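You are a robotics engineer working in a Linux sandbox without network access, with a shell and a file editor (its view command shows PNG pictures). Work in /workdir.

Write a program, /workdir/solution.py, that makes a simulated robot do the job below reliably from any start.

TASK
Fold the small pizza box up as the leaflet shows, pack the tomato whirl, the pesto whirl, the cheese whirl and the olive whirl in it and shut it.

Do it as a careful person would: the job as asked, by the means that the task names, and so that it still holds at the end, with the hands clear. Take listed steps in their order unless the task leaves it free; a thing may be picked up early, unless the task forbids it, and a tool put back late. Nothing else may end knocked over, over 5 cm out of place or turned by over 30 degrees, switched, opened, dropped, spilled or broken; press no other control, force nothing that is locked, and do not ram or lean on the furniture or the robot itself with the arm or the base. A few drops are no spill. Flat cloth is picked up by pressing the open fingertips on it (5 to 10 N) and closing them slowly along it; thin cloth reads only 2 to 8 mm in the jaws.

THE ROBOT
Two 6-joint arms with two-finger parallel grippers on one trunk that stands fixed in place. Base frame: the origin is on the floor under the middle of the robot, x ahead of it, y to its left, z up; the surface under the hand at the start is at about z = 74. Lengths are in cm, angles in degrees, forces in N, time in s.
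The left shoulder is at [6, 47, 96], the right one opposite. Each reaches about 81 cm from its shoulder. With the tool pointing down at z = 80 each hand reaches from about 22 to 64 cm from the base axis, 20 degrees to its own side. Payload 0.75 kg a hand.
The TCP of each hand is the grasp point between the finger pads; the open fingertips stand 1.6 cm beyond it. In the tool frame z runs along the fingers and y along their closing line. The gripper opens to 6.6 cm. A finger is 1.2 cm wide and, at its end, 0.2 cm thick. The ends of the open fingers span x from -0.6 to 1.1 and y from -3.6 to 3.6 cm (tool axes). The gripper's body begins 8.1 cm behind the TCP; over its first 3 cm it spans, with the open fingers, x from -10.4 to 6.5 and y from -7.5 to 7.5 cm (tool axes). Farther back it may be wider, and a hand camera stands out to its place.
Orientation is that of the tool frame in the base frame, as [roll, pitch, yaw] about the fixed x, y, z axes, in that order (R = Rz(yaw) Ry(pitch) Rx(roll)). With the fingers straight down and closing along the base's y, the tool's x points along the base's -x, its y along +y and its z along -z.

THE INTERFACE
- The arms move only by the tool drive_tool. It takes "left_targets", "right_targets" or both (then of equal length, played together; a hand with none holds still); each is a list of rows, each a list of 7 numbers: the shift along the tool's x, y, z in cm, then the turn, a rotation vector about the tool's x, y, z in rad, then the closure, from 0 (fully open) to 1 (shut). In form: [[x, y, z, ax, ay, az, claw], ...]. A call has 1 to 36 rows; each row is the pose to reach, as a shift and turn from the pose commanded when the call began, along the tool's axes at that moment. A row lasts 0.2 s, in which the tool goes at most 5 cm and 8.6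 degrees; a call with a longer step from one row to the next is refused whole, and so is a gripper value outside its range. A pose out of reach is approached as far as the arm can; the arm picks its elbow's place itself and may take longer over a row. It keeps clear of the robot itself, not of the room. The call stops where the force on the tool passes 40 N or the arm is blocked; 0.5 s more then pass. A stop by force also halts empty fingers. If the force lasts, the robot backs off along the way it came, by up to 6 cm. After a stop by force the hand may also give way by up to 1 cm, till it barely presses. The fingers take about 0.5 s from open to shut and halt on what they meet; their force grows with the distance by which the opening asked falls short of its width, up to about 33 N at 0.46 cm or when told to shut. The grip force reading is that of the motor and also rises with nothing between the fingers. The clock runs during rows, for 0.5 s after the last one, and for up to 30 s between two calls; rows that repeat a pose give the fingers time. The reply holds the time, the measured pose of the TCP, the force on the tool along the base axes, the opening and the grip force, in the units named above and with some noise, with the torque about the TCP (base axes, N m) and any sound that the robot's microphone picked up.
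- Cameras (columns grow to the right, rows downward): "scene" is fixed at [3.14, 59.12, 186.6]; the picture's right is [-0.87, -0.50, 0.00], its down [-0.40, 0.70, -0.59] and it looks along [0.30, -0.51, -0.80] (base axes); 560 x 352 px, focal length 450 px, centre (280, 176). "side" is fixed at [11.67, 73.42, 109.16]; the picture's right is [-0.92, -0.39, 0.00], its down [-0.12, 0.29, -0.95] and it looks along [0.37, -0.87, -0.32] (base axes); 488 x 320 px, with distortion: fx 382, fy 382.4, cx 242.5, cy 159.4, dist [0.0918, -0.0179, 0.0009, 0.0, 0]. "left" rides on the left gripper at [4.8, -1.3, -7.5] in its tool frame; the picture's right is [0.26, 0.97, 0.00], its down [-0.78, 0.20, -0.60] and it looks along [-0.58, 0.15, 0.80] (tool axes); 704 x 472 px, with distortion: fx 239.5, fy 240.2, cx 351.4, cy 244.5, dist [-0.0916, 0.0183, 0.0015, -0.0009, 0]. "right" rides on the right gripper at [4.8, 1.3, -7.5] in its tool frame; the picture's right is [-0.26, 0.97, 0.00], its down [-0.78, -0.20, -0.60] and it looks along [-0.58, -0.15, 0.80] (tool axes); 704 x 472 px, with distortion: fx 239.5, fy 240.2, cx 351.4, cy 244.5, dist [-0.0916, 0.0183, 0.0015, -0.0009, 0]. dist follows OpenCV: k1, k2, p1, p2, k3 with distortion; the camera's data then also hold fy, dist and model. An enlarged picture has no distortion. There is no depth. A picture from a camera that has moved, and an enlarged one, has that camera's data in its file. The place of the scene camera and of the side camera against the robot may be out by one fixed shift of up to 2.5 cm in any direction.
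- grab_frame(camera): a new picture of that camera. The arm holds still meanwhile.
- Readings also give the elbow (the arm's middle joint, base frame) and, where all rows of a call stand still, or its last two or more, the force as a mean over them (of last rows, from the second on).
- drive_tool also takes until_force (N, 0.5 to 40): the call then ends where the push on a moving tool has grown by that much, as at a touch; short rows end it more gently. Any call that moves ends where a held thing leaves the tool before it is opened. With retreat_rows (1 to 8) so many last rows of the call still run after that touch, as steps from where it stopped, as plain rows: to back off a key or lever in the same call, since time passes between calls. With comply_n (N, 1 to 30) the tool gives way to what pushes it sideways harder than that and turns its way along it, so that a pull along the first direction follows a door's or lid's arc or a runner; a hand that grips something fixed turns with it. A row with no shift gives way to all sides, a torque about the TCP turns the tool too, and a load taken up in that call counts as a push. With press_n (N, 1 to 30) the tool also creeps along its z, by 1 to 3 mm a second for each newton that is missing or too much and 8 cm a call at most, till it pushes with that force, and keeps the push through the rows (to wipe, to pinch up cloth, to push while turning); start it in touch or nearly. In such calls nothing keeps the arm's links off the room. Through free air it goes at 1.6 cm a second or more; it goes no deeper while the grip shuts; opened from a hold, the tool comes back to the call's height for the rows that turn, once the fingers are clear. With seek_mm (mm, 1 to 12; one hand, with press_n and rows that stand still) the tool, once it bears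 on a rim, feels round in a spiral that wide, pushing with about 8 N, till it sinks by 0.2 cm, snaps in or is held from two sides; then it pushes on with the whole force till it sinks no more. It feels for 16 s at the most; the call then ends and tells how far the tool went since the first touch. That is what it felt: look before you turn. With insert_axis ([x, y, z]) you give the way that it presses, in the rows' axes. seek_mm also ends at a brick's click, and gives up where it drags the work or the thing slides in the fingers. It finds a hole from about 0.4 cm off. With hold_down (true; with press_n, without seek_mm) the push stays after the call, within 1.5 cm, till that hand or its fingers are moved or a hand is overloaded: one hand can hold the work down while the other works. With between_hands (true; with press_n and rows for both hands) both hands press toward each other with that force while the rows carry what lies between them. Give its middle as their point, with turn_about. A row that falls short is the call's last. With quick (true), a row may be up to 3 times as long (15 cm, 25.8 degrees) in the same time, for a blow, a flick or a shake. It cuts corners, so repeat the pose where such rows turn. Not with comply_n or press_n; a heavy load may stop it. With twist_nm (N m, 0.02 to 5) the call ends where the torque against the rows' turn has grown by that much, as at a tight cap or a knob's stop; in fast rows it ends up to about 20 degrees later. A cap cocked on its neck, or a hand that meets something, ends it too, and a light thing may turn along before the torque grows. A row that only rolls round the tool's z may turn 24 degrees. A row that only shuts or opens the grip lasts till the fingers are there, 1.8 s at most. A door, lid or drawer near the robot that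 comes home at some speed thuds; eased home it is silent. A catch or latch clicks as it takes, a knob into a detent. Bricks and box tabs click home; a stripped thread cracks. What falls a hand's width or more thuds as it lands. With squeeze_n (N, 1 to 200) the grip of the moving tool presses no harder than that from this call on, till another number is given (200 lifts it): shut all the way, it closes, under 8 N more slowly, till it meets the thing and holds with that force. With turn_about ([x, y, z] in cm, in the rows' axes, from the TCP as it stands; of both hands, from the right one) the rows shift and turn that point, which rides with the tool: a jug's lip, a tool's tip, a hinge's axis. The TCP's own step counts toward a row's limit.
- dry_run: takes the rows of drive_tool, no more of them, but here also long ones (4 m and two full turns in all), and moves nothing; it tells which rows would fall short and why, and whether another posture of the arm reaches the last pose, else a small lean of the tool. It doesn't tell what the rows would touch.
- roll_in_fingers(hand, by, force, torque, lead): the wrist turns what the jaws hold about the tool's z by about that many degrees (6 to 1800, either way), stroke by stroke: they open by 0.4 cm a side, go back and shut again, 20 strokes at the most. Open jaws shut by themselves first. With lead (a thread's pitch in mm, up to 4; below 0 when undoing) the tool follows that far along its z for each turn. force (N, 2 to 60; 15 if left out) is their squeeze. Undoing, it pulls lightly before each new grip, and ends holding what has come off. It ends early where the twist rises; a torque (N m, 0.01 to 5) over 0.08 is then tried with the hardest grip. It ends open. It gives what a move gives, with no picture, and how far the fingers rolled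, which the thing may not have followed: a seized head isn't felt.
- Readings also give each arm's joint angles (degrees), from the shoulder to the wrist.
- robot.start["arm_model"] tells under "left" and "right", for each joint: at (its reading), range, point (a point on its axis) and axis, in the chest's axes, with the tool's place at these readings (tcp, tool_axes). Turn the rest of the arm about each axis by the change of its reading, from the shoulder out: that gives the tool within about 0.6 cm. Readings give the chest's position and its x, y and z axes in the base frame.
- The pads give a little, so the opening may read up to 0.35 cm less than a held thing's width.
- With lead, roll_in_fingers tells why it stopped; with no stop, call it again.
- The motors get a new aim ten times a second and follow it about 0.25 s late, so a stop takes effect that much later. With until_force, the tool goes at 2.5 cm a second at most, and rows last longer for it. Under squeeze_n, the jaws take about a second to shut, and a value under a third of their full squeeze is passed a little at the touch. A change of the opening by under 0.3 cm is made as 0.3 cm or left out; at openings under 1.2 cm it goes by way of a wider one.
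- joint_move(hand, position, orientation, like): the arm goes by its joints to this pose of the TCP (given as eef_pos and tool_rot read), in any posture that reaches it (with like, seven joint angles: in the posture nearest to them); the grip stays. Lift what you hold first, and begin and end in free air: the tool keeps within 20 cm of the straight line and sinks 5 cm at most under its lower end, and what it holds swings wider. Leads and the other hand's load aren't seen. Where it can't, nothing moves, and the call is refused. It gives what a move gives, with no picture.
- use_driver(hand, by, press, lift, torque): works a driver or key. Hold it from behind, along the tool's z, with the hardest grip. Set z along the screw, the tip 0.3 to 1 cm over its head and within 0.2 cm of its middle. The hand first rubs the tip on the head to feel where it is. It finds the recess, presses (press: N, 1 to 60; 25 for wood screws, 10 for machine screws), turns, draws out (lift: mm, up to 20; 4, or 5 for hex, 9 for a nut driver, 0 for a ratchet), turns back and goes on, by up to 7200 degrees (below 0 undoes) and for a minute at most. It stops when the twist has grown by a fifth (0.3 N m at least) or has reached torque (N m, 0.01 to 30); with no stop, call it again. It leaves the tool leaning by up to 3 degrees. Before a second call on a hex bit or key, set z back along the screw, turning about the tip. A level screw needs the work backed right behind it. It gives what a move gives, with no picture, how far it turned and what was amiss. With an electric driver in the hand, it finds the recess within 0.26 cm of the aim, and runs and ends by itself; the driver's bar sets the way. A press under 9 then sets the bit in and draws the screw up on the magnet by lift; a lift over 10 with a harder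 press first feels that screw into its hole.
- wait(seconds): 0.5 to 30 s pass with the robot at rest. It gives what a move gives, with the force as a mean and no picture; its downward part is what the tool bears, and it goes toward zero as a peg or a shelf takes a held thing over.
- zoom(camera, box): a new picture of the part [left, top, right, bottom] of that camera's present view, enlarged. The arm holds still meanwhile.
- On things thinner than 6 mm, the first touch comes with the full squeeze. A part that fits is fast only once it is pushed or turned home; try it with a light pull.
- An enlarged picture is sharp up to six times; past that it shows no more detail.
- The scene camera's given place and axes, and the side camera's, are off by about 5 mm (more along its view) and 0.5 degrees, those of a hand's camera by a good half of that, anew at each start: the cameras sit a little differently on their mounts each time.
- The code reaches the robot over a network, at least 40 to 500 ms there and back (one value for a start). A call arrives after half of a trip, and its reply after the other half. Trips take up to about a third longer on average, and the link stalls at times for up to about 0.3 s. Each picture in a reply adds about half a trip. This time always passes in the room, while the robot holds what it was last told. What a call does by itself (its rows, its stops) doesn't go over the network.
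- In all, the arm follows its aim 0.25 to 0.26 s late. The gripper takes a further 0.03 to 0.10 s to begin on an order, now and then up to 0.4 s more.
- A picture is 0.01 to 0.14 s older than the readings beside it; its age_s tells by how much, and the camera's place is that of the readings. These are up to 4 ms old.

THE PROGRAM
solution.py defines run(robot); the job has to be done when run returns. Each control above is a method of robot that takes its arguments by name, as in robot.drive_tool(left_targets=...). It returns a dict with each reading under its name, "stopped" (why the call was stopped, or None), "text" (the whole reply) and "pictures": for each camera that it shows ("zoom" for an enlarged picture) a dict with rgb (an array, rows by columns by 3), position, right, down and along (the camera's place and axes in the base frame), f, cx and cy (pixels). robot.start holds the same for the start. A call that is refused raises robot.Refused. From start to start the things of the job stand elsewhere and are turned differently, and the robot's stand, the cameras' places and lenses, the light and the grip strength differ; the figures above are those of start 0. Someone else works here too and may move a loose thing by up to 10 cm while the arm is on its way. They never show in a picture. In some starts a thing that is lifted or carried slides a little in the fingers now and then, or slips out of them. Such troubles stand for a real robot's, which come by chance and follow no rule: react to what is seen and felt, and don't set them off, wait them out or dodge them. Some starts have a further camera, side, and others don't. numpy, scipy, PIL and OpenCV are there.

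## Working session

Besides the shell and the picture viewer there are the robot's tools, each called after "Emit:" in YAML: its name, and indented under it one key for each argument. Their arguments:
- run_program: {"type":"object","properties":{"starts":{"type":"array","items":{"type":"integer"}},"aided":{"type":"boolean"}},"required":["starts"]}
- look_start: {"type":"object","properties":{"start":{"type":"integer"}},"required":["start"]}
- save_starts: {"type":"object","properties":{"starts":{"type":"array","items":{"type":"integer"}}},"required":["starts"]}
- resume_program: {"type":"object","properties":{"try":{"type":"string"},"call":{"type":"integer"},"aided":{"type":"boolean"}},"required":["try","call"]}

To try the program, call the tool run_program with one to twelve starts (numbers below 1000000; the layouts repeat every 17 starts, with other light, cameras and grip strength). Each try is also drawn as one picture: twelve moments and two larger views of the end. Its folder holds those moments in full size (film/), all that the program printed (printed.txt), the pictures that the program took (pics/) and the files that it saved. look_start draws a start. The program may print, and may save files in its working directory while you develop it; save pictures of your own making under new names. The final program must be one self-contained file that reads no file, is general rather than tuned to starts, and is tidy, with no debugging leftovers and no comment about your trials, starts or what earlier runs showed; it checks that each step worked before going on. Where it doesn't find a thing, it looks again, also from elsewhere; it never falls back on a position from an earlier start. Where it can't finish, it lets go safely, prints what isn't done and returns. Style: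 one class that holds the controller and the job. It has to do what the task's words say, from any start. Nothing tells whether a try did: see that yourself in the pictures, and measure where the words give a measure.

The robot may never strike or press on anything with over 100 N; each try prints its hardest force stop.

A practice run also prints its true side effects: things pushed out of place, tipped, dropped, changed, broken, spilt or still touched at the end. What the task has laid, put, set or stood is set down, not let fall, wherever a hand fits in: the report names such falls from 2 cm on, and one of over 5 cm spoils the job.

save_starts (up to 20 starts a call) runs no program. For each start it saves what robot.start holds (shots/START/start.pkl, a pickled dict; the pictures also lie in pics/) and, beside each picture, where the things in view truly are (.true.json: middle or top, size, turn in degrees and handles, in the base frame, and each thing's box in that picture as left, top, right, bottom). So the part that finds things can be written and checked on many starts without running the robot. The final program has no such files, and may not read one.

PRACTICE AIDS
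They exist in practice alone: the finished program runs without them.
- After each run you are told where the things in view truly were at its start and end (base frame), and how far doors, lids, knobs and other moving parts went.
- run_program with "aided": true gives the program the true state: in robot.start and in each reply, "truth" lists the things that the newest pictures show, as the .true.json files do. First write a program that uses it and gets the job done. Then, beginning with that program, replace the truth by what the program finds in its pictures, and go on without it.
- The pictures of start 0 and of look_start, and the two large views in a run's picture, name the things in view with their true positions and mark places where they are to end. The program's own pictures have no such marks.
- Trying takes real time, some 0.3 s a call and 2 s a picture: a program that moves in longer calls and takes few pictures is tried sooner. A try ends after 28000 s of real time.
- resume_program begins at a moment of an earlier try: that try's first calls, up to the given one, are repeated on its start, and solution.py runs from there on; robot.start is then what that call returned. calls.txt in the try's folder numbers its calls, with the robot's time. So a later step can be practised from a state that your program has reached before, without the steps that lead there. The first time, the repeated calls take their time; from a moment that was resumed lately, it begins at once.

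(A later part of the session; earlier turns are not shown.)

```bash
cd /workdir && cat p3_see.py dev.py p9_tail.py
```

```text
    # ------------------------------------------------------------------ seeing

    def take(self, hand):
        """A new picture of a hand's camera."""
        return self.prepare(hand, self.robot.grab_frame(camera=hand)["pictures"][hand])

    def prepare(self, hand, picture):
        """A picture's colours and its camera's place on the tool."""
        joints = self.joints(hand)
        tip, frame = self.forward(hand, joints)[:2]
        axes = Rotation.from_matrix(np.array([picture[key] for key in ("right", "down", "along")]).T).as_matrix()
        logs = np.log(cv2.GaussianBlur(picture["rgb"].astype(np.float32), (0, 0), 0.7) + 6)
        view = SimpleNamespace(
            hand=hand, joints=joints, rgb=picture["rgb"], gap=self.opening(hand), size=np.array(logs.shape[1::-1]),
            seat=(np.array(picture["position"]) - tip) @ frame + TIP, sight=frame.T @ axes,
            focal=np.array([picture["f"], picture.get("fy") or picture["f"]]),
            centre=np.array([picture["cx"], picture["cy"]], float),
            lens=np.zeros(5) if picture.get("dist") is None else np.array(picture["dist"], float),
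            light=logs.mean(2), warm=logs[..., 0] - logs[..., 2])
        arm = self.arms[hand]
        if arm.cast is None:
            arm.cast = np.clip(np.median(view.warm[-60:, np.r_[:90, -90:0]]), -0.15, 0.15)
        view.warm -= arm.cast
        view.card = np.clip((view.warm - np.interp(view.light, np.log([190, 230]), [0.12, 0.03])) / 0.1, 0, 1)
        view.fingers = self.own_fingers(view)
        view.free = 1 - cv2.dilate(self.dark_parts(view) | view.fingers, np.ones((7, 7)))
        view.layers = np.dstack([view.light, view.warm, view.card, view.free]).astype(np.float32)
        return view

    @staticmethod
    def dark_parts(view):
        """Broad, dark and colourless patches: the arms and the tray."""
        dark = ((np.abs(cv2.blur(view.warm, (3, 3))) < 0.17) & (view.light < np.log(95))).astype(np.uint8)
        dark = cv2.morphologyEx(dark, cv2.MORPH_OPEN, np.ones((3, 3)))
        dark = cv2.morphologyEx(dark, cv2.MORPH_CLOSE, np.ones((5, 5)))
        count, patches = cv2.connectedComponents(dark)
        broad = np.zeros(count, np.uint8)
        broad[np.unique(patches[cv2.morphologyEx(dark, cv2.MORPH_OPEN, np.ones((15, 15))) > 0])] = 1
        return broad[patches]

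    def own_fingers(self, view):
        mask = np.zeros(view.light.shape, np.uint8)
        camera = self.on_tool(view, self.arms[view.hand].mount)
        for sign in (1, -1):
            outer, first, second, inner = self.project(view, camera, (FINGER + [0, view.gap / 2, 0]) * [1, sign, 1])
            wedge = [first + 700 * self.unit(outer - first), first, second, second + 700 * self.unit(inner - second)]
            cv2.fillConvexPoly(mask, np.round(wedge).astype(np.int32), 1)
        held = self.arms[view.hand].held
        if held is not None:
            cv2.fillConvexPoly(mask, cv2.convexHull(np.round(self.project(view, camera, held)).astype(np.int32)), 1)
        return mask

    def on_tool(self, view, mount):
        return view.seat + mount[:3], self.rot(mount[3:]) @ view.sight

    def camera(self, view, state):
        """Where the camera truly was, its axes, and the points and axes of the joints that carried it."""
        tip, frame, points, axes = self.forward(view.hand, view.joints + state[OFFSETS[view.hand]])
        seat, sight = self.on_tool(view, self.arms[view.hand].mount)
        return tip + frame @ (seat - TIP), frame @ sight, points, axes

    @staticmethod
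    def project(view, camera, points):
        local = (points - camera[0]) @ camera[1]
        depth = np.maximum(local[..., 2], 0.05)
        x, y = local[..., 0] / depth, local[..., 1] / depth
        k1, k2, p1, p2, k3 = view.lens
        r = np.minimum(x * x + y * y, 6)
        bent = [x * k + 2 * p1 * x * y + p2 * (r + 2 * x * x), y * k + p1 * (r + 2 * y * y) + 2 * p2 * x * y]
        return np.stack(bent, -1) * view.focal + view.centre

    @staticmethod
    def sample(layer, pixels):
        pixels = np.clip(pixels, -9, 9999).astype(np.float32)
        return cv2.remap(layer, pixels[..., 0], pixels[..., 1], cv2.INTER_LINEAR)

    def find_mount(self, view):
        """How the camera sits on the hand, from the outlines of the two open fingers."""
        points, tangents = [], []
        for sign in (1, -1):
            corners = (FINGER + [0, view.gap / 2, 0]) * [1, sign, 1]
            for start, end, count in zip(corners, corners[1:], (10, 4, 10)):
                points += [start + (k + 1) / (count + 1) * (end - start) for k in range(count)]
                tangents += [sign * (end - start)] * count
        points, tangents = np.array(points), np.array(tangents)
        grey, doubt, best = np.exp(view.light), np.array([0.35, 0.35, 0.45, 0.3, 0.3, 0.3]), (-1, None)
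        for attempt in range(8):
            mount = self.random.normal(0, doubt) * (attempt > 0)
            for reach in (20, 14, 8, 5, 3, 2):
                pixels = self.project(view, self.on_tool(view, mount), points)
                along = self.unit(self.project(view, self.on_tool(view, mount), points + 0.01 * tangents) - pixels)
                normal, steps = along[:, ::-1] * [-1, 1], np.arange(-reach, reach + 0.1, 0.25)
                profile = self.sample(grey, pixels[:, None] + steps[:, None] * normal[:, None])
                rise = (profile[:, 4:] - profile[:, :-4]) / (profile[:, :-4] + 20)
                miss, strength = steps[2:-2][rise.argmax(1)], np.clip(rise.max(1) / 0.15, 0, 1)
                slope = np.array([((self.project(view, self.on_tool(view, mount + 0.01 * unit), points) - pixels)
                                   * normal).sum(1) * 100 for unit in np.eye(6)]).T
                step = np.zeros(6)
                for _ in range(4):
                    weight = strength / (1 + ((slope @ step - miss) / (0.3 * reach)) ** 2)
                    step = np.linalg.solve(slope.T @ (slope * weight[:, None]) + np.diag(doubt ** -2),
                                           slope.T @ (weight * miss) - mount / doubt ** 2)
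                mount = mount + step
            best = max(best, (weight.mean(), mount), key=lambda fit: fit[0])
        return best

    def edges(self, view, state, panels, reach):
        """Where these panels' edges should show, and how much like an edge the picture is across each."""
        rim, camera = self.rim, self.camera(view, state)
        turns, shifts = self.panel_frames(state)
        eye = np.einsum("pij,pi->pj", turns, camera[0] - shifts)
        face = CARD * (eye[:, 2] > CARD / 2)
        fold = np.where(rim.fold >= 0, state[FOLDS][rim.fold], 0)
        i = np.flatnonzero(panels[rim.panel] & ((rim.fold < 0) | (fold > 25)))
        own = rim.panel[i]
        inset = face[own] / 2 * np.tan(np.radians(np.clip(fold[i], 0, 130)) / 2)
        flat = rim.point[i] + face[own, None] * UP - inset[:, None] * rim.out[i]
        points = np.einsum("nij,nj->ni", turns[own], flat) + shifts[own]
        pixels = self.project(view, camera, points)
        local = (points[None] - shifts[:, None]) @ turns - eye[:, None]
        part = (face - eye[:, 2])[:, None] / (local[..., 2] + 1e-9)
        hidden = self.panel_at(eye[:, None] + part[..., None] * local) == np.arange(len(turns))[:, None]
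        hidden &= (part > 0) & ((1 - part) * np.linalg.norm(points - camera[0], axis=1) > 0.25)
        shown = ~hidden.any(0) & ((pixels > 4) & (pixels < view.size - 5)).all(1)
        if shown.sum() < 2:
            return None
        i, own, points, pixels = i[shown], own[shown], points[shown], pixels[shown]
        moves = np.stack([self.project(view, camera, points + 0.01 * unit) - pixels for unit in np.eye(3)], 2) * 100
        along = np.einsum("nij,njk,nk->ni", moves, turns[own], rim.along[i]) * rim.length[i, None]
        normal = self.unit(along)[:, ::-1] * [1, -1]
        slope = np.einsum("ni,nij->nj", normal, moves)
        outward = np.sign(np.einsum("nj,njk,nk->n", slope, turns[own], rim.out[i]))[:, None]
        normal, slope, steps = normal * outward, slope * outward, np.arange(-reach - 3, reach + 4)
        line = pixels[:, None] + steps[:, None] * normal[:, None]
        profile = sum(self.sample(view.layers, line + k * along[:, None]) for k in (-0.3, 0, 0.3)) / 3
        change = np.linalg.norm(profile[:, 2:, :2] - profile[:, :-2, :2], axis=2) / 0.1
        middle = change[:, 2:-2]
        peak = np.clip(middle / (np.maximum(change[:, 1:-3], change[:, 3:-1]) + 1e-6), 0, 1) ** 4
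        free = np.minimum(profile[:, :-6, 3], profile[:, 6:, 3]) > 0.99
        like = middle ** 2 / (1 + middle ** 2) * peak * (0.1 + 0.9 * profile[:, :-6, 2]) * free
        return SimpleNamespace(own=own, points=points, pixels=pixels, slope=slope, like=like, steps=steps[3:-3],
                               weight=np.clip(np.linalg.norm(along, axis=1) / 10, 0, 1), free=free[:, reach],
                               crease=rim.fold[i] >= 0, camera=camera, turns=turns, shifts=shifts)

    def agreement(self, view, state, panels, blur=1.5):
        """The evidence for these panels being there, and how much of their edges is in view."""
        edges = self.edges(view, state, panels, int(2 * blur) + 1)
        if edges is None:
            return 0.0, 0.0
        found = (edges.like * np.exp(-0.5 * (edges.steps / blur) ** 2)).max(1)
        weight = edges.weight * edges.free * np.where(edges.crease, 0.3, 1)
        return (weight * (found - 0.3)).sum(), weight.sum()

    def refine(self, view, state, panels, blurs):
        """Pull the model's edges onto the picture's, against what was known before."""
        prior = information = np.linalg.inv(self.spread)
        for blur in blurs:
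            edges = self.edges(view, state, panels, int(2.5 * blur) + 1)
            if edges is None:
                break
            odds = edges.like * np.exp(-0.5 * (edges.steps / blur) ** 2)
            total = odds.sum(1) + 1e-9
            miss = odds @ edges.steps / total
            scatter = odds @ edges.steps ** 2 / total - miss ** 2
            weight = 0.3 * edges.weight * total / (total + 0.3) / (scatter + 0.15 * blur ** 2 + 1)

            def swing(pivots, axes):
                arms = np.cross(edges.points[:, None] - pivots, edges.slope[:, None])
                return np.radians((arms * axes).sum(2))

            creases = np.einsum("pij,pj->pi", edges.turns, self.crease) + edges.shifts
            hinges = np.einsum("pij,pj->pi", edges.turns, self.hinge)
            slope = np.zeros((len(miss), len(state)))
            slope[:, OFFSETS[view.hand]] = -swing(*edges.camera[2:])
            slope[:, PLACE] = edges.slope
            slope[:, TURN] = swing(state[PLACE], np.eye(3))
            slope[:, FOLDS] = swing(creases, hinges) * self.carried[edges.own]
            step = np.zeros(len(state))
            for _ in range(3):
                robust = weight / (1 + ((slope @ step - miss) / (blur + 0.5)) ** 2)
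                information = slope.T @ (slope * robust[:, None]) + prior
                step = np.linalg.solve(information, slope.T @ (robust * miss) + prior @ (self.state - state))
            state = state + step
        return state, information

    def surprise(self, state):
        change = state - self.state
        return change @ np.linalg.solve(self.spread, change)

    def fit(self, view, starts=()):
        """Update the estimate from a picture. False if the box isn't found where it is expected."""
        doubts = np.sqrt(np.diag(self.spread)[FOLDS])
        loose = doubts > 6
        firm = ~self.carried[:, loose].any(1)
        everything = np.ones(len(loose), bool)
        if not len(starts):
            root = np.linalg.cholesky(self.spread)
            starts = [self.state + root @ self.random.normal(0, 1.2, len(root)) * (k > 0) for k in range(10)]
        fits = []
        for k, start in enumerate(starts):
            start = np.r_[start[:FOLDS.start], self.state[FOLDS]]
            state = self.refine(view, start, firm, (16, 12, 9, 6, 4, 3, 2))[0]
            evidence, amount = self.agreement(view, state, firm)
            fits.append((evidence - 0.3 * self.surprise(state), state))
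            if k >= 1 and max(fit[0] for fit in fits) > max(0.45 * amount, 25):
                break
        state = max(fits, key=lambda fit: fit[0])[1]
        for _ in range(2 if loose.sum() > 1 else 1):
            for i in np.flatnonzero(loose):
                later = loose & self.carried[:, i] & (np.arange(len(loose)) != i)
                panels = self.carried[:, i] & ~self.carried[:, later].any(1)
                mean = self.state[FOLDS][i]
                angles = np.arange(-40 if i in self.ears else 0, min(mean + 4 * doubts[i], 180), 2.5)
                scores = []
                for angle in angles:
                    state[FOLDS.start + i] = angle
                    odd = np.log1p(((angle - mean) / doubts[i]) ** 2)
                    scores.append(self.agreement(view, state, panels, 2.5)[0] - 0.5 * odd)
                state[FOLDS.start + i] = angles[np.argmax(scores)]
        state, information = self.refine(view, state, everything, (3, 2.5, 2, 1.5, 1.2))
        evidence, amount = self.agreement(view, state, everything)
        self.last_fit = state, evidence, amount, self.surprise(state)
        if evidence < max(8, 0.15 * amount):
            return False
        self.state, self.spread = state, np.linalg.inv(information)
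        return True

    @property
    def ears(self):
        return [i for name, i in self.index.items() if name.endswith("ear")]

    def candidates(self, view, reach, swing):
        """Likely places of the box around the expected one, by the card's colour in and around its outline."""
        upright = np.r_[self.state[:12], 0, 0, self.state[PLACE][2], 0, 0, 0, self.state[FOLDS]]
        turns, shifts = self.panel_frames(upright)
        rim, pick = self.rim, np.flatnonzero(self.rim.fold < 0)[::3]
        points, signs = [], []
        for offset in (-1.2, 1.2):
            flat, own = rim.point[pick] + offset * rim.out[pick], rim.panel[pick]
            placed = np.einsum("nij,nj->ni", turns[own], flat) + shifts[own]
            keep = (self.panel_at(flat) < 0) & (placed[:, 2] < shifts[0][2] + 1) if offset > 0 else own >= 0
            points.append(placed[keep])
            signs.append(np.full(keep.sum(), -np.sign(offset) / max(keep.sum(), 1)))
        points, signs = np.vstack(points), np.concatenate(signs)
        card = view.card * np.clip((0.95 - view.warm) / 0.15, 0, 1)
        layer = cv2.GaussianBlur(((2 * card - 1) * view.free).astype(np.float32), (0, 0), 3)
        grid = np.arange(-reach, reach + 0.1, 1.5)
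        places = np.stack(np.meshgrid(grid, grid, [0.0]), -1).reshape(-1, 3) + [*self.state[PLACE][:2], 0]
        camera, found = self.camera(view, self.state), []
        for yaw in self.yaw + np.arange(-swing, swing + 0.1, 6):
            pixels = self.project(view, camera, points @ self.rot(UP, yaw).T + places[:, None])
            scores = self.sample(layer, pixels) @ signs
            found.append((scores.max(), *places[scores.argmax(), :2], yaw))
        starts = []
        for _, x, y, yaw in sorted(found, reverse=True)[:8]:
            starts.append(self.state.copy())
            starts[-1][[PLACE.start, PLACE.start + 1, TURN.stop - 1]] = x, y, yaw
        return starts

    def look(self, hand):
        """Look at the box from where the hand is; if it has been moved, search for it."""
        view = self.take(hand)
        self.spread[OFFSETS[hand], OFFSETS[hand]] += np.diag([0.1, 0.1, 0.15, 0.3, 0.3, 0.2]) ** 2
        self.disturb(0.05, 0.2, 0.1)
        if self.fit(view):
            return True
        self.disturb(8, 20)
        return self.fit(view, self.candidates(view, 12, 36))

    def find_box(self):
        """Calibrate both cameras and find the flat blank."""
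        views = [self.prepare(hand, self.reading["pictures"][hand]) for hand in HANDS]
        for view in views:
            self.arms[view.hand].mount = self.find_mount(view)[1]
        self.state[TURN] = 0, 0, 180
        view = self.prepare("left", self.reading["pictures"]["left"])
        return self.fit(view, self.candidates(view, 27, 177))


    def from_above(self, view, middle, reach, height, pitch):
        """A picture laid on a level plane: the plane's points, their log colours, and which ones are in view."""
        grid = np.arange(-reach, reach + 0.01, pitch)
        plane = np.stack(np.broadcast_arrays(middle[0] + grid[:, None], middle[1] + grid, height), -1)
        pixels = self.project(view, self.camera(view, self.state), plane)
        logs = np.log(self.sample(cv2.GaussianBlur(view.rgb.astype(np.float32), (0, 0), 0.7), pixels) + 6)
        return plane, logs, self.sample(1.0 - view.fingers, pixels) > 0.99

    def whirls(self, view, middle, reach):
        """The whirls around a point, best first: round, golden things with a rim and a spiral."""
        plane, logs, shown = self.from_above(view, middle, reach + 4, self.state[PLACE][2] + TRAY + WHIRL_HEIGHT, 0.15)
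        shown = cv2.erode(shown.astype(np.float32), np.ones((5, 5)))
        x, y = np.mgrid[-28:29, -28:29] * 0.15
        radius, bearing = np.hypot(x, y), np.arctan2(y, x)

        def mean(layer, low, high, wave=1):
            ring = (radius >= low) & (radius < high)
            return (cv2.filter2D(layer * shown, -1, ring * wave / ring.sum())
                    / np.maximum(cv2.filter2D(shown, -1, ring / ring.sum()), 0.7))

        down, across = np.gradient(cv2.GaussianBlur(logs, (0, 0), 0.7), axis=(0, 1))
        energy = (down ** 2 + across ** 2).sum(2) + 0.04 ** 2
        straight, slanted = (down ** 2 - across ** 2).sum(2) / energy, 2 * (down * across).sum(2) / energy
        spiral, rim = (mean(straight, low, high, np.cos(2 * bearing)) + mean(slanted, low, high, np.sin(2 * bearing))
                       for low, high in ((0.6, 2.2), (2.3, 2.9)))
        golden = np.clip(logs[..., :2].mean(2) - logs[..., 2] - 0.7 * self.arms[view.hand].cast, 0, 1)
        inner = mean(golden, 0, 2.5)
        score = (0.4 * spiral + 0.6 * rim + 0.5 * (inner - mean(golden, 3.4, 4.2))) * np.clip(inner / 0.4, 0, 1)
        found = []
        peaks = (score == cv2.dilate(score, np.ones((41, 41)))) & (score > 0.55)
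        for i, j in np.argwhere(peaks[26:-26, 26:-26]) + 26:
            colours = logs[i - 11:i + 12, j - 11:j + 12].mean((0, 1))
            weight = np.maximum(score[i - 2:i + 3, j - 2:j + 3] - 0.9 * score[i, j], 0)[..., None]
            found.append(SimpleNamespace(top=(plane[i - 2:i + 3, j - 2:j + 3] * weight).sum((0, 1)) / weight.sum(), score=score[i, j],
                                         red=colours[0] - colours[1], light=colours[:2].mean()))
        return sorted(found, key=lambda whirl: -whirl.score)
import os,sys,pickle,time,traceback
os.environ.setdefault('OPENBLAS_NUM_THREADS','1')
from job import *
np.set_printoptions(suppress=True,precision=2,linewidth=220)
NM={'front wall':'front','wall top':'top','inner wall':'inner','back wall':'back','lid flap':'flap','right lid wing':'right wing','left lid wing':'left wing'}
def short(n): return ''.join(w[0] for w in n.split()) if ' ' in n else n[:2]
class Link:
    def __init__(s,r,n=0): s.r=r; s.start=r.start; s.n=n; s.T={}; s.fresh={}; s.note(r.start); s.Refused=r.Refused
    def note(s,o):
        s.fresh={}
        for t in o.get('truth',[]):
            n=t['name'].replace('small pizza box','').strip(); s.fresh[NM.get(n,n) or 'box']=t
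        s.T.update(s.fresh)
    def __getattr__(s,k):
        f=getattr(s.r,k)
        def g(**a):
            o=f(**a); s.n+=1; s.note(o)
            ex=[l[:170] for l in o['text'].split('\n') if not l.startswith(('left_','right_','time_s','chest','left joints','right joints','stops so far'))]
            if ex and k=='drive_tool': print('   !!',s.n,[e[:110] for e in ex])
            return o
        return g
class Dev(PizzaBoxJob):
    def __init__(s,robot,state=None):
        if not isinstance(robot,Off): sys.stdout=open('log.txt','w',buffering=1)
        if state:
            s.__dict__.update(pickle.load(open(state if state[0]=='/' else '/workdir/runs/'+state,'rb'))); s.robot=Link(robot,s.calls); s.robot.T={**s.T,**s.robot.T}; s.build_blank()
            for a in s.arms.values(): a.gain=getattr(a,'gain',.9); a.held=getattr(a,'held',None)
        else: super().__init__(Link(robot))
        s.dump=True
    def save(s,name):
        s.calls=s.robot.n; s.T=s.robot.T; s.reading={k:v for k,v in s.reading.items() if k!='pictures'}
        pickle.dump({k:v for k,v in s.__dict__.items() if k not in('robot','sheet')},open(name+'.pkl','wb')); print('SAVED',name,'at call',s.calls)
    def tr(s,fresh=False):
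        T=s.robot.fresh if fresh else s.robot.T; b=T.get('box')
        return (f"{b['centre'][0]},{b['centre'][1]},{b['yaw']%360:.0f} {b['tilt'] or ''} " if b else '')+' '.join(f"{short(n)}={t['now']:.0f}" for n,t in T.items() if 'now' in t and abs(t['now'])>1.5 and n in s.robot.fresh)
    def draw(s,view,state):
        im=view.rgb.copy(); e=s.edges(view,state,np.ones(15,bool),3)
        if e:
            for uv,l,f in zip(e.pixels,e.like.max(1),e.free):
                if f: cv2.circle(im,tuple(np.round(uv*8).astype(int)),10,(0,255,0) if l>.35 else (255,0,0),-1,cv2.LINE_AA,3)
        return im
    def fit(s,view,starts=()):
        pri=(s.state.copy(),s.spread.copy()); t=time.time(); ok=super().fit(view,starts); st,ev,am,su=s.last_fit; T=s.robot.fresh
        b=s.robot.T.get('box'); e=f"({st[12]-b['centre'][0]:.1f},{st[13]-b['centre'][1]:.1f},{s.wrap(st[17]-b['yaw']):.0f})" if b else ''
        sd=np.sqrt(np.diag(s.spread))
        a=' '.join(f"{short(n)}={st[18+i]:.0f}"+(f"/{T[n]['now']:.0f}" if n in T else '')+(f"~{sd[18+i]:.0f}" if sd[18+i]>4 else '') for n,i in s.index.items() if i and(pri[1][18+i,18+i]>36 or(n in T and abs(T[n]['now']-st[18+i])>4)))
        print(f" {s.robot.n} look {view.hand[0]} {'ok' if ok else 'FAIL'} {ev:.0f}/{am:.0f} s{su:.0f} box {st[12]:.1f},{st[13]:.1f},{st[17]:.0f} err{e} {a}")
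        if s.dump:
            cv2.imwrite(f'v{s.robot.n:03d}.jpg',s.draw(view,st)[:,:,::-1])
            pickle.dump((pri,starts,{k:v for k,v in s.reading.items() if k!='pictures'},view.hand,{h:a.mount for h,a in s.arms.items()},T),open(f'v{s.robot.n:03d}.pk','wb'))
        return ok
    def snap(s,name,p=None,r=10,cam='side'):
        if not hasattr(s,'cams'): s.cams={}
        if cam not in s.cams: s.cams[cam]={k:v for k,v in s.robot.grab_frame(camera=cam)['pictures'][cam].items()}
        c=s.cams[cam]; d=(s.spot(0,0,3) if p is None else p)-c['position']; z=d@c['along']; u=c['cx']+c['f']*(d@c['right'])/z; v=c['cy']+c['f']*(d@c['down'])/z; w=c['f']*r/z; H,W=c['rgb'].shape[:2]
        o=s.robot.zoom(camera=cam,box=[int(x) for x in np.clip([u-1.5*w,v-w,u+1.5*w,v+w],0,[W,H,W,H])]); cv2.imwrite(name+'.png',o['pictures']['zoom']['rgb'][:,:,::-1])
def guard(f):
    def run(robot):
        try: f(robot)
        except Exception as e: print(''.join(l for l in traceback.format_exc().splitlines(True) if '^^' not in l and '~~' not in l)[-700:])
    return run
class Off:
    offline=1; Refused=Exception
    def __init__(s,n):
        import json
        s.start=pickle.load(open(f'/workdir/shots/{n}/start.pkl','rb')); s.start['truth']=[t for c in s.start['pictures'] for t in json.load(open(f'/workdir/shots/{n}/pics/000_{c}.true.json'))['things']]
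def note(s,tag,h,job=None):
    tip,R=s.pose(h); a=s.arms[h]; aim=s.forward(h,a.aim+s.state[OFFSETS[h]])[0]; w=s.opening(h); B=s.rot(UP,s.yaw)
    print(f"   {s.robot.n} {tag} {h[0]} at {(tip-s.state[PLACE])@B} err {(tip-aim)@B} w {w}/{a.gap:.1f} gf {s.reading[h+'_grip_force']:.0f} F {np.round(s.reading[h+'_force']).astype(int)} | {s.tr()}")
Dev.note=note

def whirls(s,view,middle,reach):
    F=PizzaBoxJob.whirls(s,view,middle,reach); W={k[:3]:np.array(t['centre']) for k,t in s.robot.T.items() if 'whirl' in k}; o=[]; im=view.rgb.copy()
    for f in F:
        k=min(W,key=lambda k:np.linalg.norm((W[k]-f.top)[:2])) if W else ''
        o.append(f"{k} {f.score:.2f} {np.round((f.top-(W[k] if W else 0))[:2],1)}")
        a=np.linspace(0,6.28,24); 
        for uv in s.project(view,s.camera(view,s.state),f.top+2.6*np.c_[np.cos(a),np.sin(a),0*a]): cv2.circle(im,tuple(np.round(uv).astype(int)),1,(0,255,255),-1)
    print(f" {s.robot.n} whirls",' | '.join(o))
    if s.dump: cv2.imwrite(f'w{s.robot.n:03d}.jpg',im[:,:,::-1])
    return F
Dev.whirls=whirls

def run(robot):
    PizzaBoxJob(robot).run()
```

```bash
cd /workdir && cat p4_job.py p5_pack.py
```

```text
    # ------------------------------------------------------------------ handling

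    def facing(self, hand):
        """The tool's yaw at which the jaws close across the box and the camera faces its front or lid."""
        return self.yaw + (90 if hand == "left" else -90)

    def hover(self, hand, place, **options):
        """Bring the hand over a pose that depends on the box, look, and correct till it is there."""
        for _ in range(4):
            goal = place()
            if not self.settle(hand, goal.tip, goal.frame, goal.gap, within=0.6, **options):
                raise Stuck(f"the {hand} hand is blocked")
            if not self.look(hand):
                raise Stuck("the box isn't to be seen")
            if np.linalg.norm(place().tip - self.pose(hand)[0]) < 1.5:
                return

    def drag(self, hand, xy, yaw, at=(0, 0), force=10):
        for _ in range(4):
            self.hover(hand, lambda: self.goal(self.spot(*at, 8), self.pointing(self.facing(hand)), OPEN))
            shift, turn = np.r_[xy - self.state[PLACE][:2], 0], self.wrap(yaw - self.yaw)
            if np.linalg.norm(shift) < 1.8 and abs(turn) < 6:
                return
            frame = self.pointing(self.facing(hand))
            self.settle(hand, self.spot(*at, 1.2), frame)
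            start = self.spot(*at, CARD)
            self.move(hand, self.goal(start), self.goal(push=-force * UP), step=0.5)
            self.state[PLACE] += shift
            self.state[TURN.stop - 1] += turn
            self.move(hand, self.goal(self.spot(*at, CARD), self.pointing(self.facing(hand)), push=-force * UP), step=0.7, turn=3)
            self.note('drag', hand)
            self.move(hand, self.goal(), self.goal(self.spot(*at, 8)))
            self.disturb(0.5 + 0.2 * np.linalg.norm(shift), 3 + 0.3 * abs(turn))

    def note(self, *a):
        pass

    def jaws(self, job, inside, roll, width, height=CARD, press=0.0, gap=None, rest=0):
        """The hand astride a crease: one fingertip this far inside it, and rolled about that tip."""
        inward = -self.way(*self.outward[self.index[job.panel]])
        toward = np.degrees(np.arctan2(inward[1], inward[0]))
        across = -inward * np.cos(np.radians(roll)) + UP * np.sin(np.radians(roll))
        tip = self.spot(*job.at, height) + inside * inward + width / 2 * across
        return self.goal(tip, self.pointing(toward + 90 * job.outer, -roll, toward), width if gap is None else gap,
                         -press * UP, -job.outer * width / 2 * (roll > -4), rest)

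    def span(self, job, inside, angle, roll):
        """The opening at which the outer finger touches the panel."""
        angle, roll, radius = np.radians(angle), np.radians(roll), np.linspace(0, job.width, 60)
        x = -radius * np.cos(angle) - CARD / 2 * np.sin(angle) - inside
        z = radius * np.sin(angle) - CARD / 2 * (1 + np.cos(angle))
        across, up = z * np.sin(roll) - x * np.cos(roll), x * np.sin(roll) + z * np.cos(roll)
        return across[up >= 0].max() if (up >= 0).any() else across[-1]

    def prise(self, job, most, press=14):
        """Raise a flat or low panel: pinch its edge against a fingertip on its neighbour and roll the hand."""
        hand, angle = job.hand, np.radians(self.angle(*job.creases))
        edge, rise = job.width * np.cos(angle), max(job.width * np.sin(angle) - CARD / 2, 0)
        inside, flat = OPEN - edge, rise < 0.8
        if flat:
            above = self.jaws(job, inside - 0.6, -7, OPEN, 1.8)
            inside, roll = inside + 0.6, 3
            landing = [self.jaws(job, inside - 1.2, -7, OPEN, 0.8, 3, rest=1), self.jaws(job, inside, -7, OPEN, 0.8, 2, rest=1),
                       self.jaws(job, inside, -4.5, OPEN, 0.5, press)]
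            pinch = [self.jaws(job, inside, tilt, OPEN, max(CARD, -0.115 * tilt), press, gap)
                     for tilt, gap in zip(np.linspace(-4.5, roll, 12), np.linspace(OPEN, OPEN - 1.3, 12))]
        else:
            above, roll = self.jaws(job, inside - 0.5, 0, OPEN, 1.6), 0
            landing = [self.jaws(job, inside - 0.5, 0, OPEN, 0.6), self.jaws(job, inside, 0, OPEN, 0.6),
                       self.jaws(job, inside, 0, OPEN, press=1, rest=1), self.jaws(job, inside, 0, OPEN, press=press)]
            pinch = [self.jaws(job, inside, 0, OPEN, press=press, gap=OPEN - 2, rest=3)]
        self.settle(hand, above.tip, above.frame)
        held = self.move(hand, *landing, step=0.4, turn=2)
        self.note('down', hand, job)
        held = held and self.move(hand, *pinch, hold=2, squeeze_n=8)
        self.note('shut', hand, job)
        width, reached = self.opening(hand), 0
        inside, reach = inside - (OPEN - width) / 2, width - edge
        held = held and (width > OPEN - 1.2 or not flat)
        self.arms[hand].gap = width - 0.5
        for rolls in np.linspace(roll, most, 7)[1:].reshape(3, 2) if held else ():
            goals = []
            for roll in rolls:
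                along = min(rise + reach * np.sin(np.radians(roll)), job.width)
                width = np.sqrt(job.width ** 2 - along ** 2) + reach * np.cos(np.radians(roll))
                goals.append(self.jaws(job, inside, roll, width, press=press, gap=width - 0.5))
            reached = roll + np.degrees(np.arcsin(along / job.width))
            held = self.move(hand, *goals, turn=3, carrying=True)
            self.note('roll', hand, job)
            if not held or (flat and self.opening(hand) < width - 0.45):
                break
        self.let_go(job, inside, roll)
        return reached

    def let_go(self, job, inside, roll):
        """Open the jaws about the inner fingertip, so that the panel springs back freely, and lift the hand."""
        self.arms[job.hand].gap = self.opening(job.hand)
        for press in (10, 2, 0):
            if self.move(job.hand, self.jaws(job, inside, 0.6 * roll, OPEN, press=press),
                         self.jaws(job, inside, 0.3 * roll, OPEN, press=0.4 * press), self.jaws(job, inside, 0.1 * roll, OPEN, 0.8),
                         self.jaws(job, inside, 0, OPEN, 7), step=1.5, turn=4, squeeze_n=200):
                return
        raise Stuck(f"the {job.hand} hand is caught")

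    def bend(self, job, target, most=40, press=(12, 18)):
        """Fold a steep panel over: one fingertip holds its neighbour down while the other closes on it."""
        hand, angle = job.hand, self.angle(*job.creases)
        inside = min(OPEN - job.width * np.cos(np.radians(angle)) - 0.6, job.width + 0.3)
        above = self.jaws(job, inside, 0, OPEN, 1.5)
        self.settle(hand, above.tip, above.frame)
        self.move(hand, self.jaws(job, inside, 0, OPEN, press=1, rest=2), self.jaws(job, inside, 0, OPEN, press=press[0]), step=0.5)
        self.note('down', hand, job)
        goals = []
        for bent in np.linspace(angle, target, 16):
            roll = np.clip(0.8 * (bent - max(angle, 65)), 0, most)
            goals.append(self.jaws(job, inside, roll, self.span(job, inside, bent, roll), press=np.interp(bent, (80, 130), press)))
        for k in range(0, 16, 4):
            done = self.move(hand, *goals[k:k + 4], turn=4, squeeze_n=200)
            self.note('bend', hand, job)
            if not done:
                break
        self.let_go(job, inside, roll)

    def fold(self, job, rest, target, **k):
        """Crease a panel that lies beside a flat one, in stages, till it stays at about this angle."""
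        for _ in range(12):
            self.hover(job.hand, lambda: self.jaws(job, 1.5, 0, OPEN, 9))
            angle = self.angle(*job.creases)
            if angle >= rest:
                return
            if job.home and np.linalg.norm(self.state[PLACE][:2] - job.home) > 3:
                self.drag("left", job.home, 180)
                continue
            if angle < 50:
                reached = self.prise(job, 41 if angle < 12 else 32 if angle < 22 else 46)
            else:
                reached = min(target, 135 if angle < 58 else 180)
                self.bend(job, reached, **k)
            for crease in job.creases:
                self.expect(crease, (max(0.6 * reached - 8 * len(job.creases), angle) + angle) / 2 / len(job.creases), 15)
            self.disturb()
        raise Stuck(f"the {job.panel} doesn't stay up")

    def pin(self, hand, at, yaw, lean=0, toward=0, press=12):
        """Hold the blank down with the open fingertips."""
        def frame():
            return self.pointing(self.yaw + yaw, lean, self.yaw + toward)
        self.hover(hand, lambda: self.goal(self.spot(*at, 10), frame(), OPEN))
        self.settle(hand, self.spot(*at, 1.5), frame())
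        self.move(hand, self.goal(self.spot(*at, CARD), push=-UP, rest=2), self.goal(push=-press * UP), step=0.5)
        self.note('pin', hand)

    def fork(self, side, end, flip, angle, gap, lift=0.0, wall=86):
        """The jaws round an ear from above, with the ear and its side wall at these angles."""
        sign, name = SIDES[side], f"{side} {'back' if end > 0 else 'front'} ear"
        point = self.placed(name, (sign * 10.6, end * 12.6), {name: angle, f"{side} side": wall})[0]
        across = flip * self.placed(name, (0, 0), {name: angle, f"{side} side": 90})[1][:, 2]
        return self.goal(point + lift * UP, np.c_[np.cross(UP, across), across, -UP], gap)

    def fold_ear(self, hand, side, end, target=146):
        name = f"{side} {'back' if end > 0 else 'front'} ear"
        flip = min((1, -1), key=lambda flip: self.strain(hand, [self.fork(side, end, flip, angle, 0) for angle in (0, 50, 100, 150)]))
        self.hover(hand, lambda: self.fork(side, end, flip, self.angle(name), OPEN, 8))
        first, wall = self.angle(name), self.angle(f"{side} side")
        goal = self.fork(side, end, flip, first, 4, 4.5, wall)
        self.settle(hand, goal.tip, goal.frame, goal.gap)
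        self.move(hand, self.fork(side, end, flip, first, 4, 0, wall), self.fork(side, end, flip, first, 0.6), step=1, hold=3)
        self.note('fork', hand)
        goals = [self.fork(side, end, flip, angle, 0.6) for angle in np.linspace(first, target, 18)]
        for k in range(0, 18, 6):
            self.move(hand, *goals[k:k + 6], hold=1)
            self.note('ear', hand)
        rest = 0.6 * (target - 12)
        self.move(hand, *[self.fork(side, end, flip, angle, 0.6) for angle in np.linspace(target, rest, 8)],
                  self.fork(side, end, flip, rest, 2.5), self.goal(rest=2), self.fork(side, end, flip, rest, 2.5, 8))
        self.expect(name, rest, 20)
        self.disturb(0.3, 1, 3)

    def round_corner(self, side, angle, flip, height=3.2):
        """One fingertip outside the side wall and the other behind its back ear, with the ear at this angle."""
        sign, sine, cosine = SIDES[side], np.sin(np.radians(angle)), np.cos(np.radians(angle))
        room = np.interp(angle, (60, 80, 105, 170), (1.1, 1.0, 0.25, 0.15))
        anvil = self.spot(sign * (8.15 + room), np.interp(angle, (60, 150), (6.6, 4.2)), height)
        pusher = self.spot(sign * (8.15 - 4.1 * sine + room * cosine), 8.33 + 4.1 * cosine + room * sine, height)
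        across = flip * self.unit(pusher - anvil)
        return self.goal((anvil + pusher) / 2, np.c_[np.cross(UP, across), across, -UP], min(np.linalg.norm(pusher - anvil), OPEN))

    def pinch_ear(self, hand, side):
        """Squeeze a back ear flat against its side wall, so that it stays square."""
        name = f"{side} back ear"
        flip = min((1, -1), key=lambda flip: self.strain(hand, [self.round_corner(side, angle, flip) for angle in (65, 170)]))
        self.hover(hand, lambda: self.round_corner(side, 62, flip, 12))
        first = max(self.angle(name) - 15, 55)
        goal = self.round_corner(side, first, flip, 6.5)
        self.settle(hand, goal.tip, goal.frame, goal.gap)
        self.move(hand, self.round_corner(side, first, flip), step=1)
        self.note('down', hand)
        goals = [self.round_corner(side, angle, flip) for angle in np.linspace(first, 178, 16)]
        for k in range(0, 16, 4):
            self.move(hand, *goals[k:k + 4], hold=1)
            self.note('pinch', hand)
        self.move(hand, *goals[::-2], self.round_corner(side, first, flip), self.round_corner(side, first, flip, 12))
        self.note('free', hand)
        self.expect(name, 92, 8)
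        self.disturb(2, 4)

    def lift(self, hand, height=10):
        tip, frame = self.pose(hand)
        self.move(hand, self.goal(), self.goal(tip + height * UP))

    def outer_tip(self, job, inside, height, roll, width=OPEN, push=(0, 0), rest=0):
        """The hand astride a crease, placed by its outer fingertip, which pushes inward and down."""
        goal = self.jaws(job, inside + width * np.cos(np.radians(roll)), roll, width,
                         height - width * np.sin(np.radians(roll)), rest=rest)
        goal.finger = job.outer * width / 2
        goal.push = -push[0] * self.way(*self.outward[self.index[job.panel]]) - push[1] * UP
        return goal

    def strip_edge(self):
        """How far inside the front crease and how high the free edge of the inner wall is."""
        edge = (self.placed("inner", (0, -19.5))[0] - self.spot(0, -8.65)) @ self.rot(UP, self.yaw)
        return edge[1], edge[2]

    def curl_front(self, job):
        """Lift the flat strip's edge off the table with a fingertip that bears hard on it."""
        hand = job.hand
        above = self.outer_tip(job, -11.7, 1.2, -6)
        self.settle(hand, above.tip, above.frame)
        goals = [self.outer_tip(job, -11.7, 0, -6, push=(0, 3), rest=1), self.outer_tip(job, -10.85, 0, -6, push=(14, 2), rest=1)]
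        for angle in np.radians(np.linspace(5, 50, 8)):
            slant = max(angle - 0.25, 0)
            goals.append(self.outer_tip(job, -5.5 - 5.35 * np.cos(angle), 5.35 * np.sin(angle), -6,
                                        push=(15 * np.cos(slant), 15 * np.sin(slant))))
        for k in range(0,10,2):
            self.move(hand, *goals[k:k+2], step=0.4)
            self.note('curl', hand)
        self.move(hand, self.outer_tip(job, -11.7, 3.5, -6), self.outer_tip(job, -11.7, 8, -6))
        for name in ("top", "inner"):
            self.expect(name, 7, 8)
        self.disturb()

    def raise_front(self, job):
        """Take the strip's raised edge up on the outer finger's pad."""
        hand, (inside, height) = job.hand, self.strip_edge()
        low = max(height - 1.5, 0.1)
        above = self.outer_tip(job, inside - 1, height + 1, -10)
        self.settle(hand, above.tip, above.frame)
        path = [(inside - 1, low), (inside + 0.9, low), (-9.3, 2), (-8.2, 4), (-6.5, 5.6), (-4.5, 6.8), (-2.5, 7.6), (-0.5, 7.8), (1, 7.5)]
        for point in path:
            self.move(hand, self.outer_tip(job, *point, -10), step=0.6)
            self.note('up', hand)
        self.snap('top',self.spot(0,-10,5),9)
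        self.move(hand, self.outer_tip(job, -4, 9, -10), self.outer_tip(job, -8, 10, -10), self.outer_tip(job, -9, 14, -10))
        for name, angle in (("front", 35), ("top", 15), ("inner", 15)):
< truncated lines 255-293 >
... height, press in ((1.5, 5), (1.3, 10), (1, 14), (0.7, 16), (0.5, 16)):
            self.move(hand, self.jaws(job, 0.8, 0, 0.9, height, press, 0), hold=2)
            self.note('slide', hand)
        self.arms[hand].gap = self.opening(hand)
        self.move(hand, self.astride(job, (2, 1), (-1, 1), rest=2), self.astride(job, (2, 10), (-1, 10)), squeeze_n=200)
        self.note('free', hand)

    def on_strip(self, reach, front, top, inner):
        """A place on the outside of the inner wall, as (inside the front crease, height), at these angles."""
        point, turn = self.placed("inner", (0, -14.5 - reach), {"front": front, "top": top, "inner": inner})
        return ((point - CARD / 2 * turn[:, 2] - self.spot(0, -8.65)) @ self.rot(UP, self.yaw))[1:]

    def crease_top(self, job):
        """Bend the strip at its upper crease, pushing toward the lower one so that this stays as it is."""
        hand, first = job.hand, np.array([self.angle(name) for name in ("front", "top", "inner")])
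        start = self.on_strip(2, *first)
        above = self.outer_tip(job, start[0] - 1.5, start[1] + 3, -25)
        self.settle(hand, above.tip, above.frame)
        self.move(hand, self.outer_tip(job, start[0] - 1, start[1], -25))
        for part in np.linspace(0, 1, 7):
            point = self.on_strip(2, *(first + part * ([12, 97, 27] - first)))
            self.move(hand, self.outer_tip(job, *point, -25, push=min(1, 2 * part) * 10 * self.unit(point * [-1, 1])), step=0.4)
            self.note('top', hand)
        self.move(hand, self.outer_tip(job, start[0] - 1, start[1], -25), self.outer_tip(job, start[0] - 1.5, start[1] + 4, -25))
        self.note('free', hand)

    def stand_front(self, job):
        """Push the front wall upright once, so that it stays half raised."""
        def behind_wall(angle, clear=0.0):
            sine, cosine = np.sin(np.radians(angle)), np.cos(np.radians(angle))
            return self.outer_tip(job, -4 * cosine - CARD / 2 * sine - clear, 4 * sine, -25)

        first = self.angle("front")
        above = self.outer_tip(job, self.strip_edge()[0] - 2, self.strip_edge()[1] + 1, -25)
        self.settle(job.hand, above.tip, above.frame, OPEN)
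        self.move(job.hand, behind_wall(first, 2.5), step=1.5)
        for angle in np.linspace(first, 92, 5):
            self.move(job.hand, behind_wall(angle), step=0.6)
            self.note('stand', job.hand)
        self.move(job.hand, behind_wall(60), behind_wall(45, 1), self.outer_tip(job, -7, 12, -25), step=1.5)
        self.note('free', job.hand)
        self.expect("front", 50, 10)
        self.disturb(0.3, 1, 3)

    def on_back_ears(self, height, gap, press=0.0, rest=0):
        """The right hand leant far over, with the flanks of its fingers across both back ears."""
        frame = self.pointing(self.yaw - 90, 60, self.yaw - 90)
        along = 8.33 + 4.3 * np.cos(np.radians(self.angle("left back ear", "right back ear") / 2))
        return self.goal(self.spot(0, along, height) - frame @ [1.7, 0, -5.3], frame, gap, -press * UP, rest=rest)

    def hold_sides(self):
        """Keep both side walls upright, and the box in its place, by pressing the back ears down."""
        self.hover("right", lambda: self.on_back_ears(13, OPEN))
        goal = self.on_back_ears(7.2, OPEN)
        self.settle("right", goal.tip, goal.frame, OPEN)
        self.note('over', 'right')
        for height, gap, press in ((5.8, OPEN, 2), (5.7, OPEN, 10), (5.4, 5.6, 13), (5.1, 4.7, 15), (4.9, 4.0, 15)):
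            self.move("right", self.on_back_ears(height, gap, press), step=0.4, hold=2)
            self.note('ears', 'right')

    def hold_wall(self, wall, gap, height=2.5):
        """The left hand's jaws round the finished front wall or the left side wall."""
        if wall == "front":
            return self.goal(self.spot(0, -8.28, height), self.pointing(self.yaw), gap)
        out = 8.15 + 3.5 / np.tan(np.radians(self.angle("left side")))
        return self.goal(self.spot(-out, 0, height), self.pointing(self.facing("left")), gap)

    def shift(self, xy, yaw, wall="front"):
        """Slide the box to another place by one of its walls."""
        self.hover("left", lambda: self.hold_wall(wall, OPEN, 12))
        goal = self.hold_wall(wall, 3.5, 6.5)
        self.settle("left", goal.tip, goal.frame, goal.gap)
        self.move("left", self.hold_wall(wall, 3.5), self.hold_wall(wall, 0.6), hold=3)
        self.note('hold', 'left')
        start, turn, goals = self.state[PLACE].copy(), self.wrap(yaw - self.yaw), []
        for _ in range(6):
            self.state[PLACE] += np.r_[xy - start[:2], 0] / 6
            self.state[TURN.stop - 1] += turn / 6
            goals.append(self.hold_wall(wall, 0.6))
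        self.move("left", *goals, step=1, turn=3, hold=2)
        self.note('moved', 'left')
        self.move("left", self.hold_wall(wall, 3.5), self.goal(rest=2), self.hold_wall(wall, OPEN, 12))
        self.disturb(0.5, 3)

    def by_wing(self, back, lid, gap, above=0.0):
        """The right hand's jaws on the outer corner of the right wing, with the lid this far up."""
        point = self.placed("right wing", (10.6, 26.3), {"back": back, "lid": lid, "right wing": 90})[0]
        return self.goal(point + above * UP, self.pointing(self.yaw + 90 * self.wing_turn), gap)

    def raise_back(self, most):
        self.wing_turn = -1
        self.hover("right", lambda: self.by_wing(0, 0, OPEN, 8))
        goal = self.by_wing(0, 0, 3.5, 3)
        self.settle("right", goal.tip, goal.frame, goal.gap)
        self.move("right", self.by_wing(0, 0, 3.5), self.by_wing(0, 0, 0), hold=4, squeeze_n=10)
        self.note('wing', 'right')
        for back in np.linspace(0, most, 7)[1:]:
            self.move("right", self.by_wing(back - most / 12, 0, 0), self.by_wing(back, 0, 0), step=1.5)
            self.note('back', 'right')
        rest = 0.6 * (most - 12)
        self.move("right", *[self.by_wing(back, 0, 0) for back in np.linspace(most, rest, 5)], self.by_wing(rest, 0, 3),
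                  self.goal(rest=2), self.by_wing(rest, 0, 3, 6), squeeze_n=200)
        self.note('free', 'right')
        self.expect("back", rest, 10)
        self.expect("lid", 2, 5)

    def behind(self, y, z, lean, width=None, push=(0, 0), rest=0):
        """The right hand's open jaws behind the lid, one above the other, placed by the upper fingertip."""
        job = SimpleNamespace(panel="back", at=(0, 8.65), outer=self.rear)
        width = np.clip(z - 4, 1.5, OPEN) if width is None else width
        goal = self.jaws(job, 8.65 - y, -lean, width, z, rest=rest)
        goal.finger, goal.push = -job.outer * width / 2, self.way(0, *push)
        return goal

    def on_lid(self, reach, back, lid, clear=0.0):
        """A place on the outside of the lid, as y and z in the box frame, at these angles."""
        point, turn = self.placed("lid", (0, 13.75 + reach), {"back": back, "lid": lid})
        return ((point - (CARD / 2 + clear) * turn[:, 2] - self.spot(0, 0)) @ self.rot(UP, self.yaw))[1:]

    def stand_lid(self):
        """Push the sloping lid up by its far edge till the back wall is upright."""
        self.rear = min((1, -1), key=lambda o: (setattr(self, 'rear', o), self.strain('right', [self.behind(y, z, 50) for y, z in ((27, 9), (8, 19), (3, 7))]))[1])
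        print('rear', self.rear)
        first, lid = self.angle("back"), self.angle("lid")
        def under(back, clear=0.0):
            slant = np.radians(max(60, back + lid))
            return self.behind(*(self.on_lid(16.3, back, lid, clear) - 2.5 * np.array([np.cos(slant), np.sin(slant)])), 55)
        edge = self.on_lid(16.3, first, lid)
        goal = self.behind(edge[0] + 3, edge[1] + 4, 55)
        self.settle("right", goal.tip, goal.frame, goal.gap)
        self.move("right", self.behind(edge[0] + 2, edge[1] - 2, 55), under(first, 1))
        for back in np.linspace(first, 98, 6)[1:]:
            self.move("right", under(back - 6), under(back), step=1.5)
            self.note('back', 'right')
        return under

    def over_hinge(self, lid, reach=5.5, back_off=0.0):
        """The right hand with one fingertip on the lid and the other against the back wall."""
        y, z = self.on_lid(reach, 90, lid)
        run, drop = 8.8 + back_off - y, z - 4.0
        return self.behind(y, z, np.degrees(np.arctan2(drop, run)), min(np.hypot(run, drop), OPEN))

    def before(self, y, z, lean=48):
        """The left hand's open fingertips side by side in front of the box, placed by their upper corners."""
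        frame = self.pointing(self.yaw - 90, lean, self.yaw + 90)
        return self.goal(self.spot(0, y, z) - 0.55 * frame[:, 0], frame, OPEN)

    def shut(self):
        self.hover("left", lambda: self.before(-14, 11))
        goal = self.before(-10.5, 4.3)
        self.settle("left", goal.tip, goal.frame)
        self.move("left", self.before(-8.8, 4.3), step=0.7)
        self.stand_lid()
        for reach, lid, lean in ((11, 14, 52), (9, 20, 49), (8, 28, 46), (7, 36, 44), (6.5, 46, 42), (6, 56, 38)):
            self.move("right", self.behind(*self.on_lid(reach, 90, lid), lean), step=1)
            self.note('lid', 'right')
        self.move("right", self.over_hinge(63, back_off=0.6), self.over_hinge(68), step=1)
        self.note('lid', 'right')
        self.expect("back", 90, 2)
        self.expect("lid", 68, 6)
        self.disturb(0.5, 2)
        self.move("left", self.before(-13, 4.3), self.before(-15, 12))
        self.look("left")

    # ------------------------------------------------------------------ packing

    def in_box(self, point):
        return (point - self.state[PLACE]) @ self.rot(UP, self.yaw)

    def bearing(self, hand, point):
        return np.degrees(np.arctan2(*(point - self.arms[hand].points[0])[1::-1]))

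    def leaning(self, tip, toward, lean, gap=None):
        """The hand leant toward an azimuth, with level jaws and its camera underneath."""
        return self.goal(tip, self.pointing(toward, lean, toward), gap)

    def lean_for(self, tip, toward, least=0):
        """The smallest lean at which the right hand reaches a point with room to spare."""
        beyond = tip + self.rot(UP, self.bearing("right", tip)) @ [2, 0, 0]
        for lean in range(least, 55, 5):
            if self.posture("right", self.leaning(beyond, toward, lean))[1] < 0.1:
                return lean
        return 55

    def clearance(self, goal):
        """How far the gripper's body stays from the box in a pose."""
        turns, shifts = self.panel_frames(self.state)
        card = np.einsum("nij,nj->ni", turns[self.rim.panel], self.rim.point) + shifts[self.rim.panel]
        return np.linalg.norm((goal.tip + (BODY - TIP) @ goal.frame.T)[:, None] - card, axis=2).min()

    def carry(self, *tips, toward, lean, **options):
        goals = [self.leaning(tip, toward, self.lean_for(tip, toward, lean)) for tip in tips]
        return self.move("right", *goals, carrying=True, **options) and self.opening("right") > 4.2

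    def pick(self, top, toward, lean):
        """Take up the whirl that was seen here. False if it isn't in the jaws afterwards."""
        for _ in range(4):
            goal = self.leaning(top + 6 * UP, toward, self.lean_for(top + 6 * UP, toward, lean), OPEN)
            self.settle("right", goal.tip, goal.frame, OPEN, within=0.4)
            seen = [whirl.top for whirl in self.whirls(self.take("right"), top, 12)]
            if not seen:
                return False
            expected, top = top, min(seen, key=lambda point: np.linalg.norm(point - top))
            if np.linalg.norm(top - expected) < 1.5:
                break
        frame = self.pointing(toward, lean, toward)
        self.settle("right", top + 1.2 * UP, frame)
        self.move("right", self.goal(top - 1.6 * UP), step=0.8)
        self.move("right", self.goal(gap=0), hold=7, squeeze_n=4)
        self.note('grip', 'right')
        ring = np.array([self.rot(UP, angle) @ [WHIRL_RADIUS + 0.4, 0, 0] for angle in range(0, 360, 30)])
        self.arms["right"].held = np.vstack([ring + 1.9 * UP, ring - 0.9 * UP]) @ frame + TIP
        return 4.4 < self.opening("right") < 5.7 and self.carry(top + 5.5 * UP, toward=toward, lean=lean)

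    def put(self, place, toward, lean):
        """Set the whirl in the jaws down at a place in the box. False if it was lost on the way."""
        for _ in range(3):
            above = self.spot(*place, 7.5)
            if not (self.carry(above, toward=self.yaw + toward, lean=lean) and self.look("right")):
                return False
            if np.linalg.norm(self.spot(*place, 7.5) - above) < 1.5:
                break
        self.settle("right", self.spot(*place, 6.5), self.pointing(self.yaw + toward, lean, self.yaw + toward))
        down = self.move("right", self.goal(self.spot(*place, 2.5)), self.goal(self.spot(*place, 0.9)), step=0.8, hold=1, carrying=True)
        self.note('put', 'right')
        self.arms["right"].gap = self.opening("right")
        self.move("right", self.goal(gap=6.1, rest=3), self.goal(self.spot(*place, 3.5)), self.goal(self.spot(*place, 14), gap=OPEN), step=1.5)
        self.disturb(0.3, 1)
        return down

    def survey(self, point, reach):
        """Look down on a point from well above, and give the whirls around it."""
        toward = self.bearing("right", point)
        tip = np.r_[point[:2], self.state[PLACE][2] + 21]
        goal = self.leaning(tip, toward, self.lean_for(tip, toward), OPEN)
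        self.settle("right", goal.tip, goal.frame, OPEN, within=2)
        return self.whirls(self.take("right"), point, reach)

    def pack(self):
        toward = -135
        for place in PLACES:
            loose = [w for w in self.survey(np.array([42, -34, 74.]), 28) if np.abs(self.in_box(w.top)[:2]).max() > 8]
            key = {4: lambda w: -w.red, 3: lambda w: w.red + 0.4 * w.light}.get(len(loose), lambda w: -w.light)
            top = min(loose, key=key).top
            radial = self.bearing("right", top)
            lean = max(self.lean_for(self.spot(*place, 7.5), self.yaw + toward), self.lean_for(top + 6 * UP, radial))
            turns = [turn for turn in radial + np.arange(-90, 91, 15) if self.lean_for(top + 6 * UP, turn, lean) == lean]
            turn = max(turns, key=lambda turn: min(self.clearance(self.leaning(top - 1.6 * UP, turn, lean)), 6)
                       - abs(self.wrap(turn - self.yaw - toward)) / 60)
            print('lean', lean, 'turn', turn)
            if self.pick(top, turn, lean):
                self.carry(self.spot(-15, 26, 9), self.spot(-14, 8, 8), toward=self.yaw + toward, lean=lean)
                self.note('way', 'right')
                self.put(place, toward, lean)
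            self.arms["right"].held = None
            self.look("right")
            self.whirls(self.take("right"), self.spot(0, 0), 9)
            self.move("right", self.goal(self.spot(*place, 21)))
```

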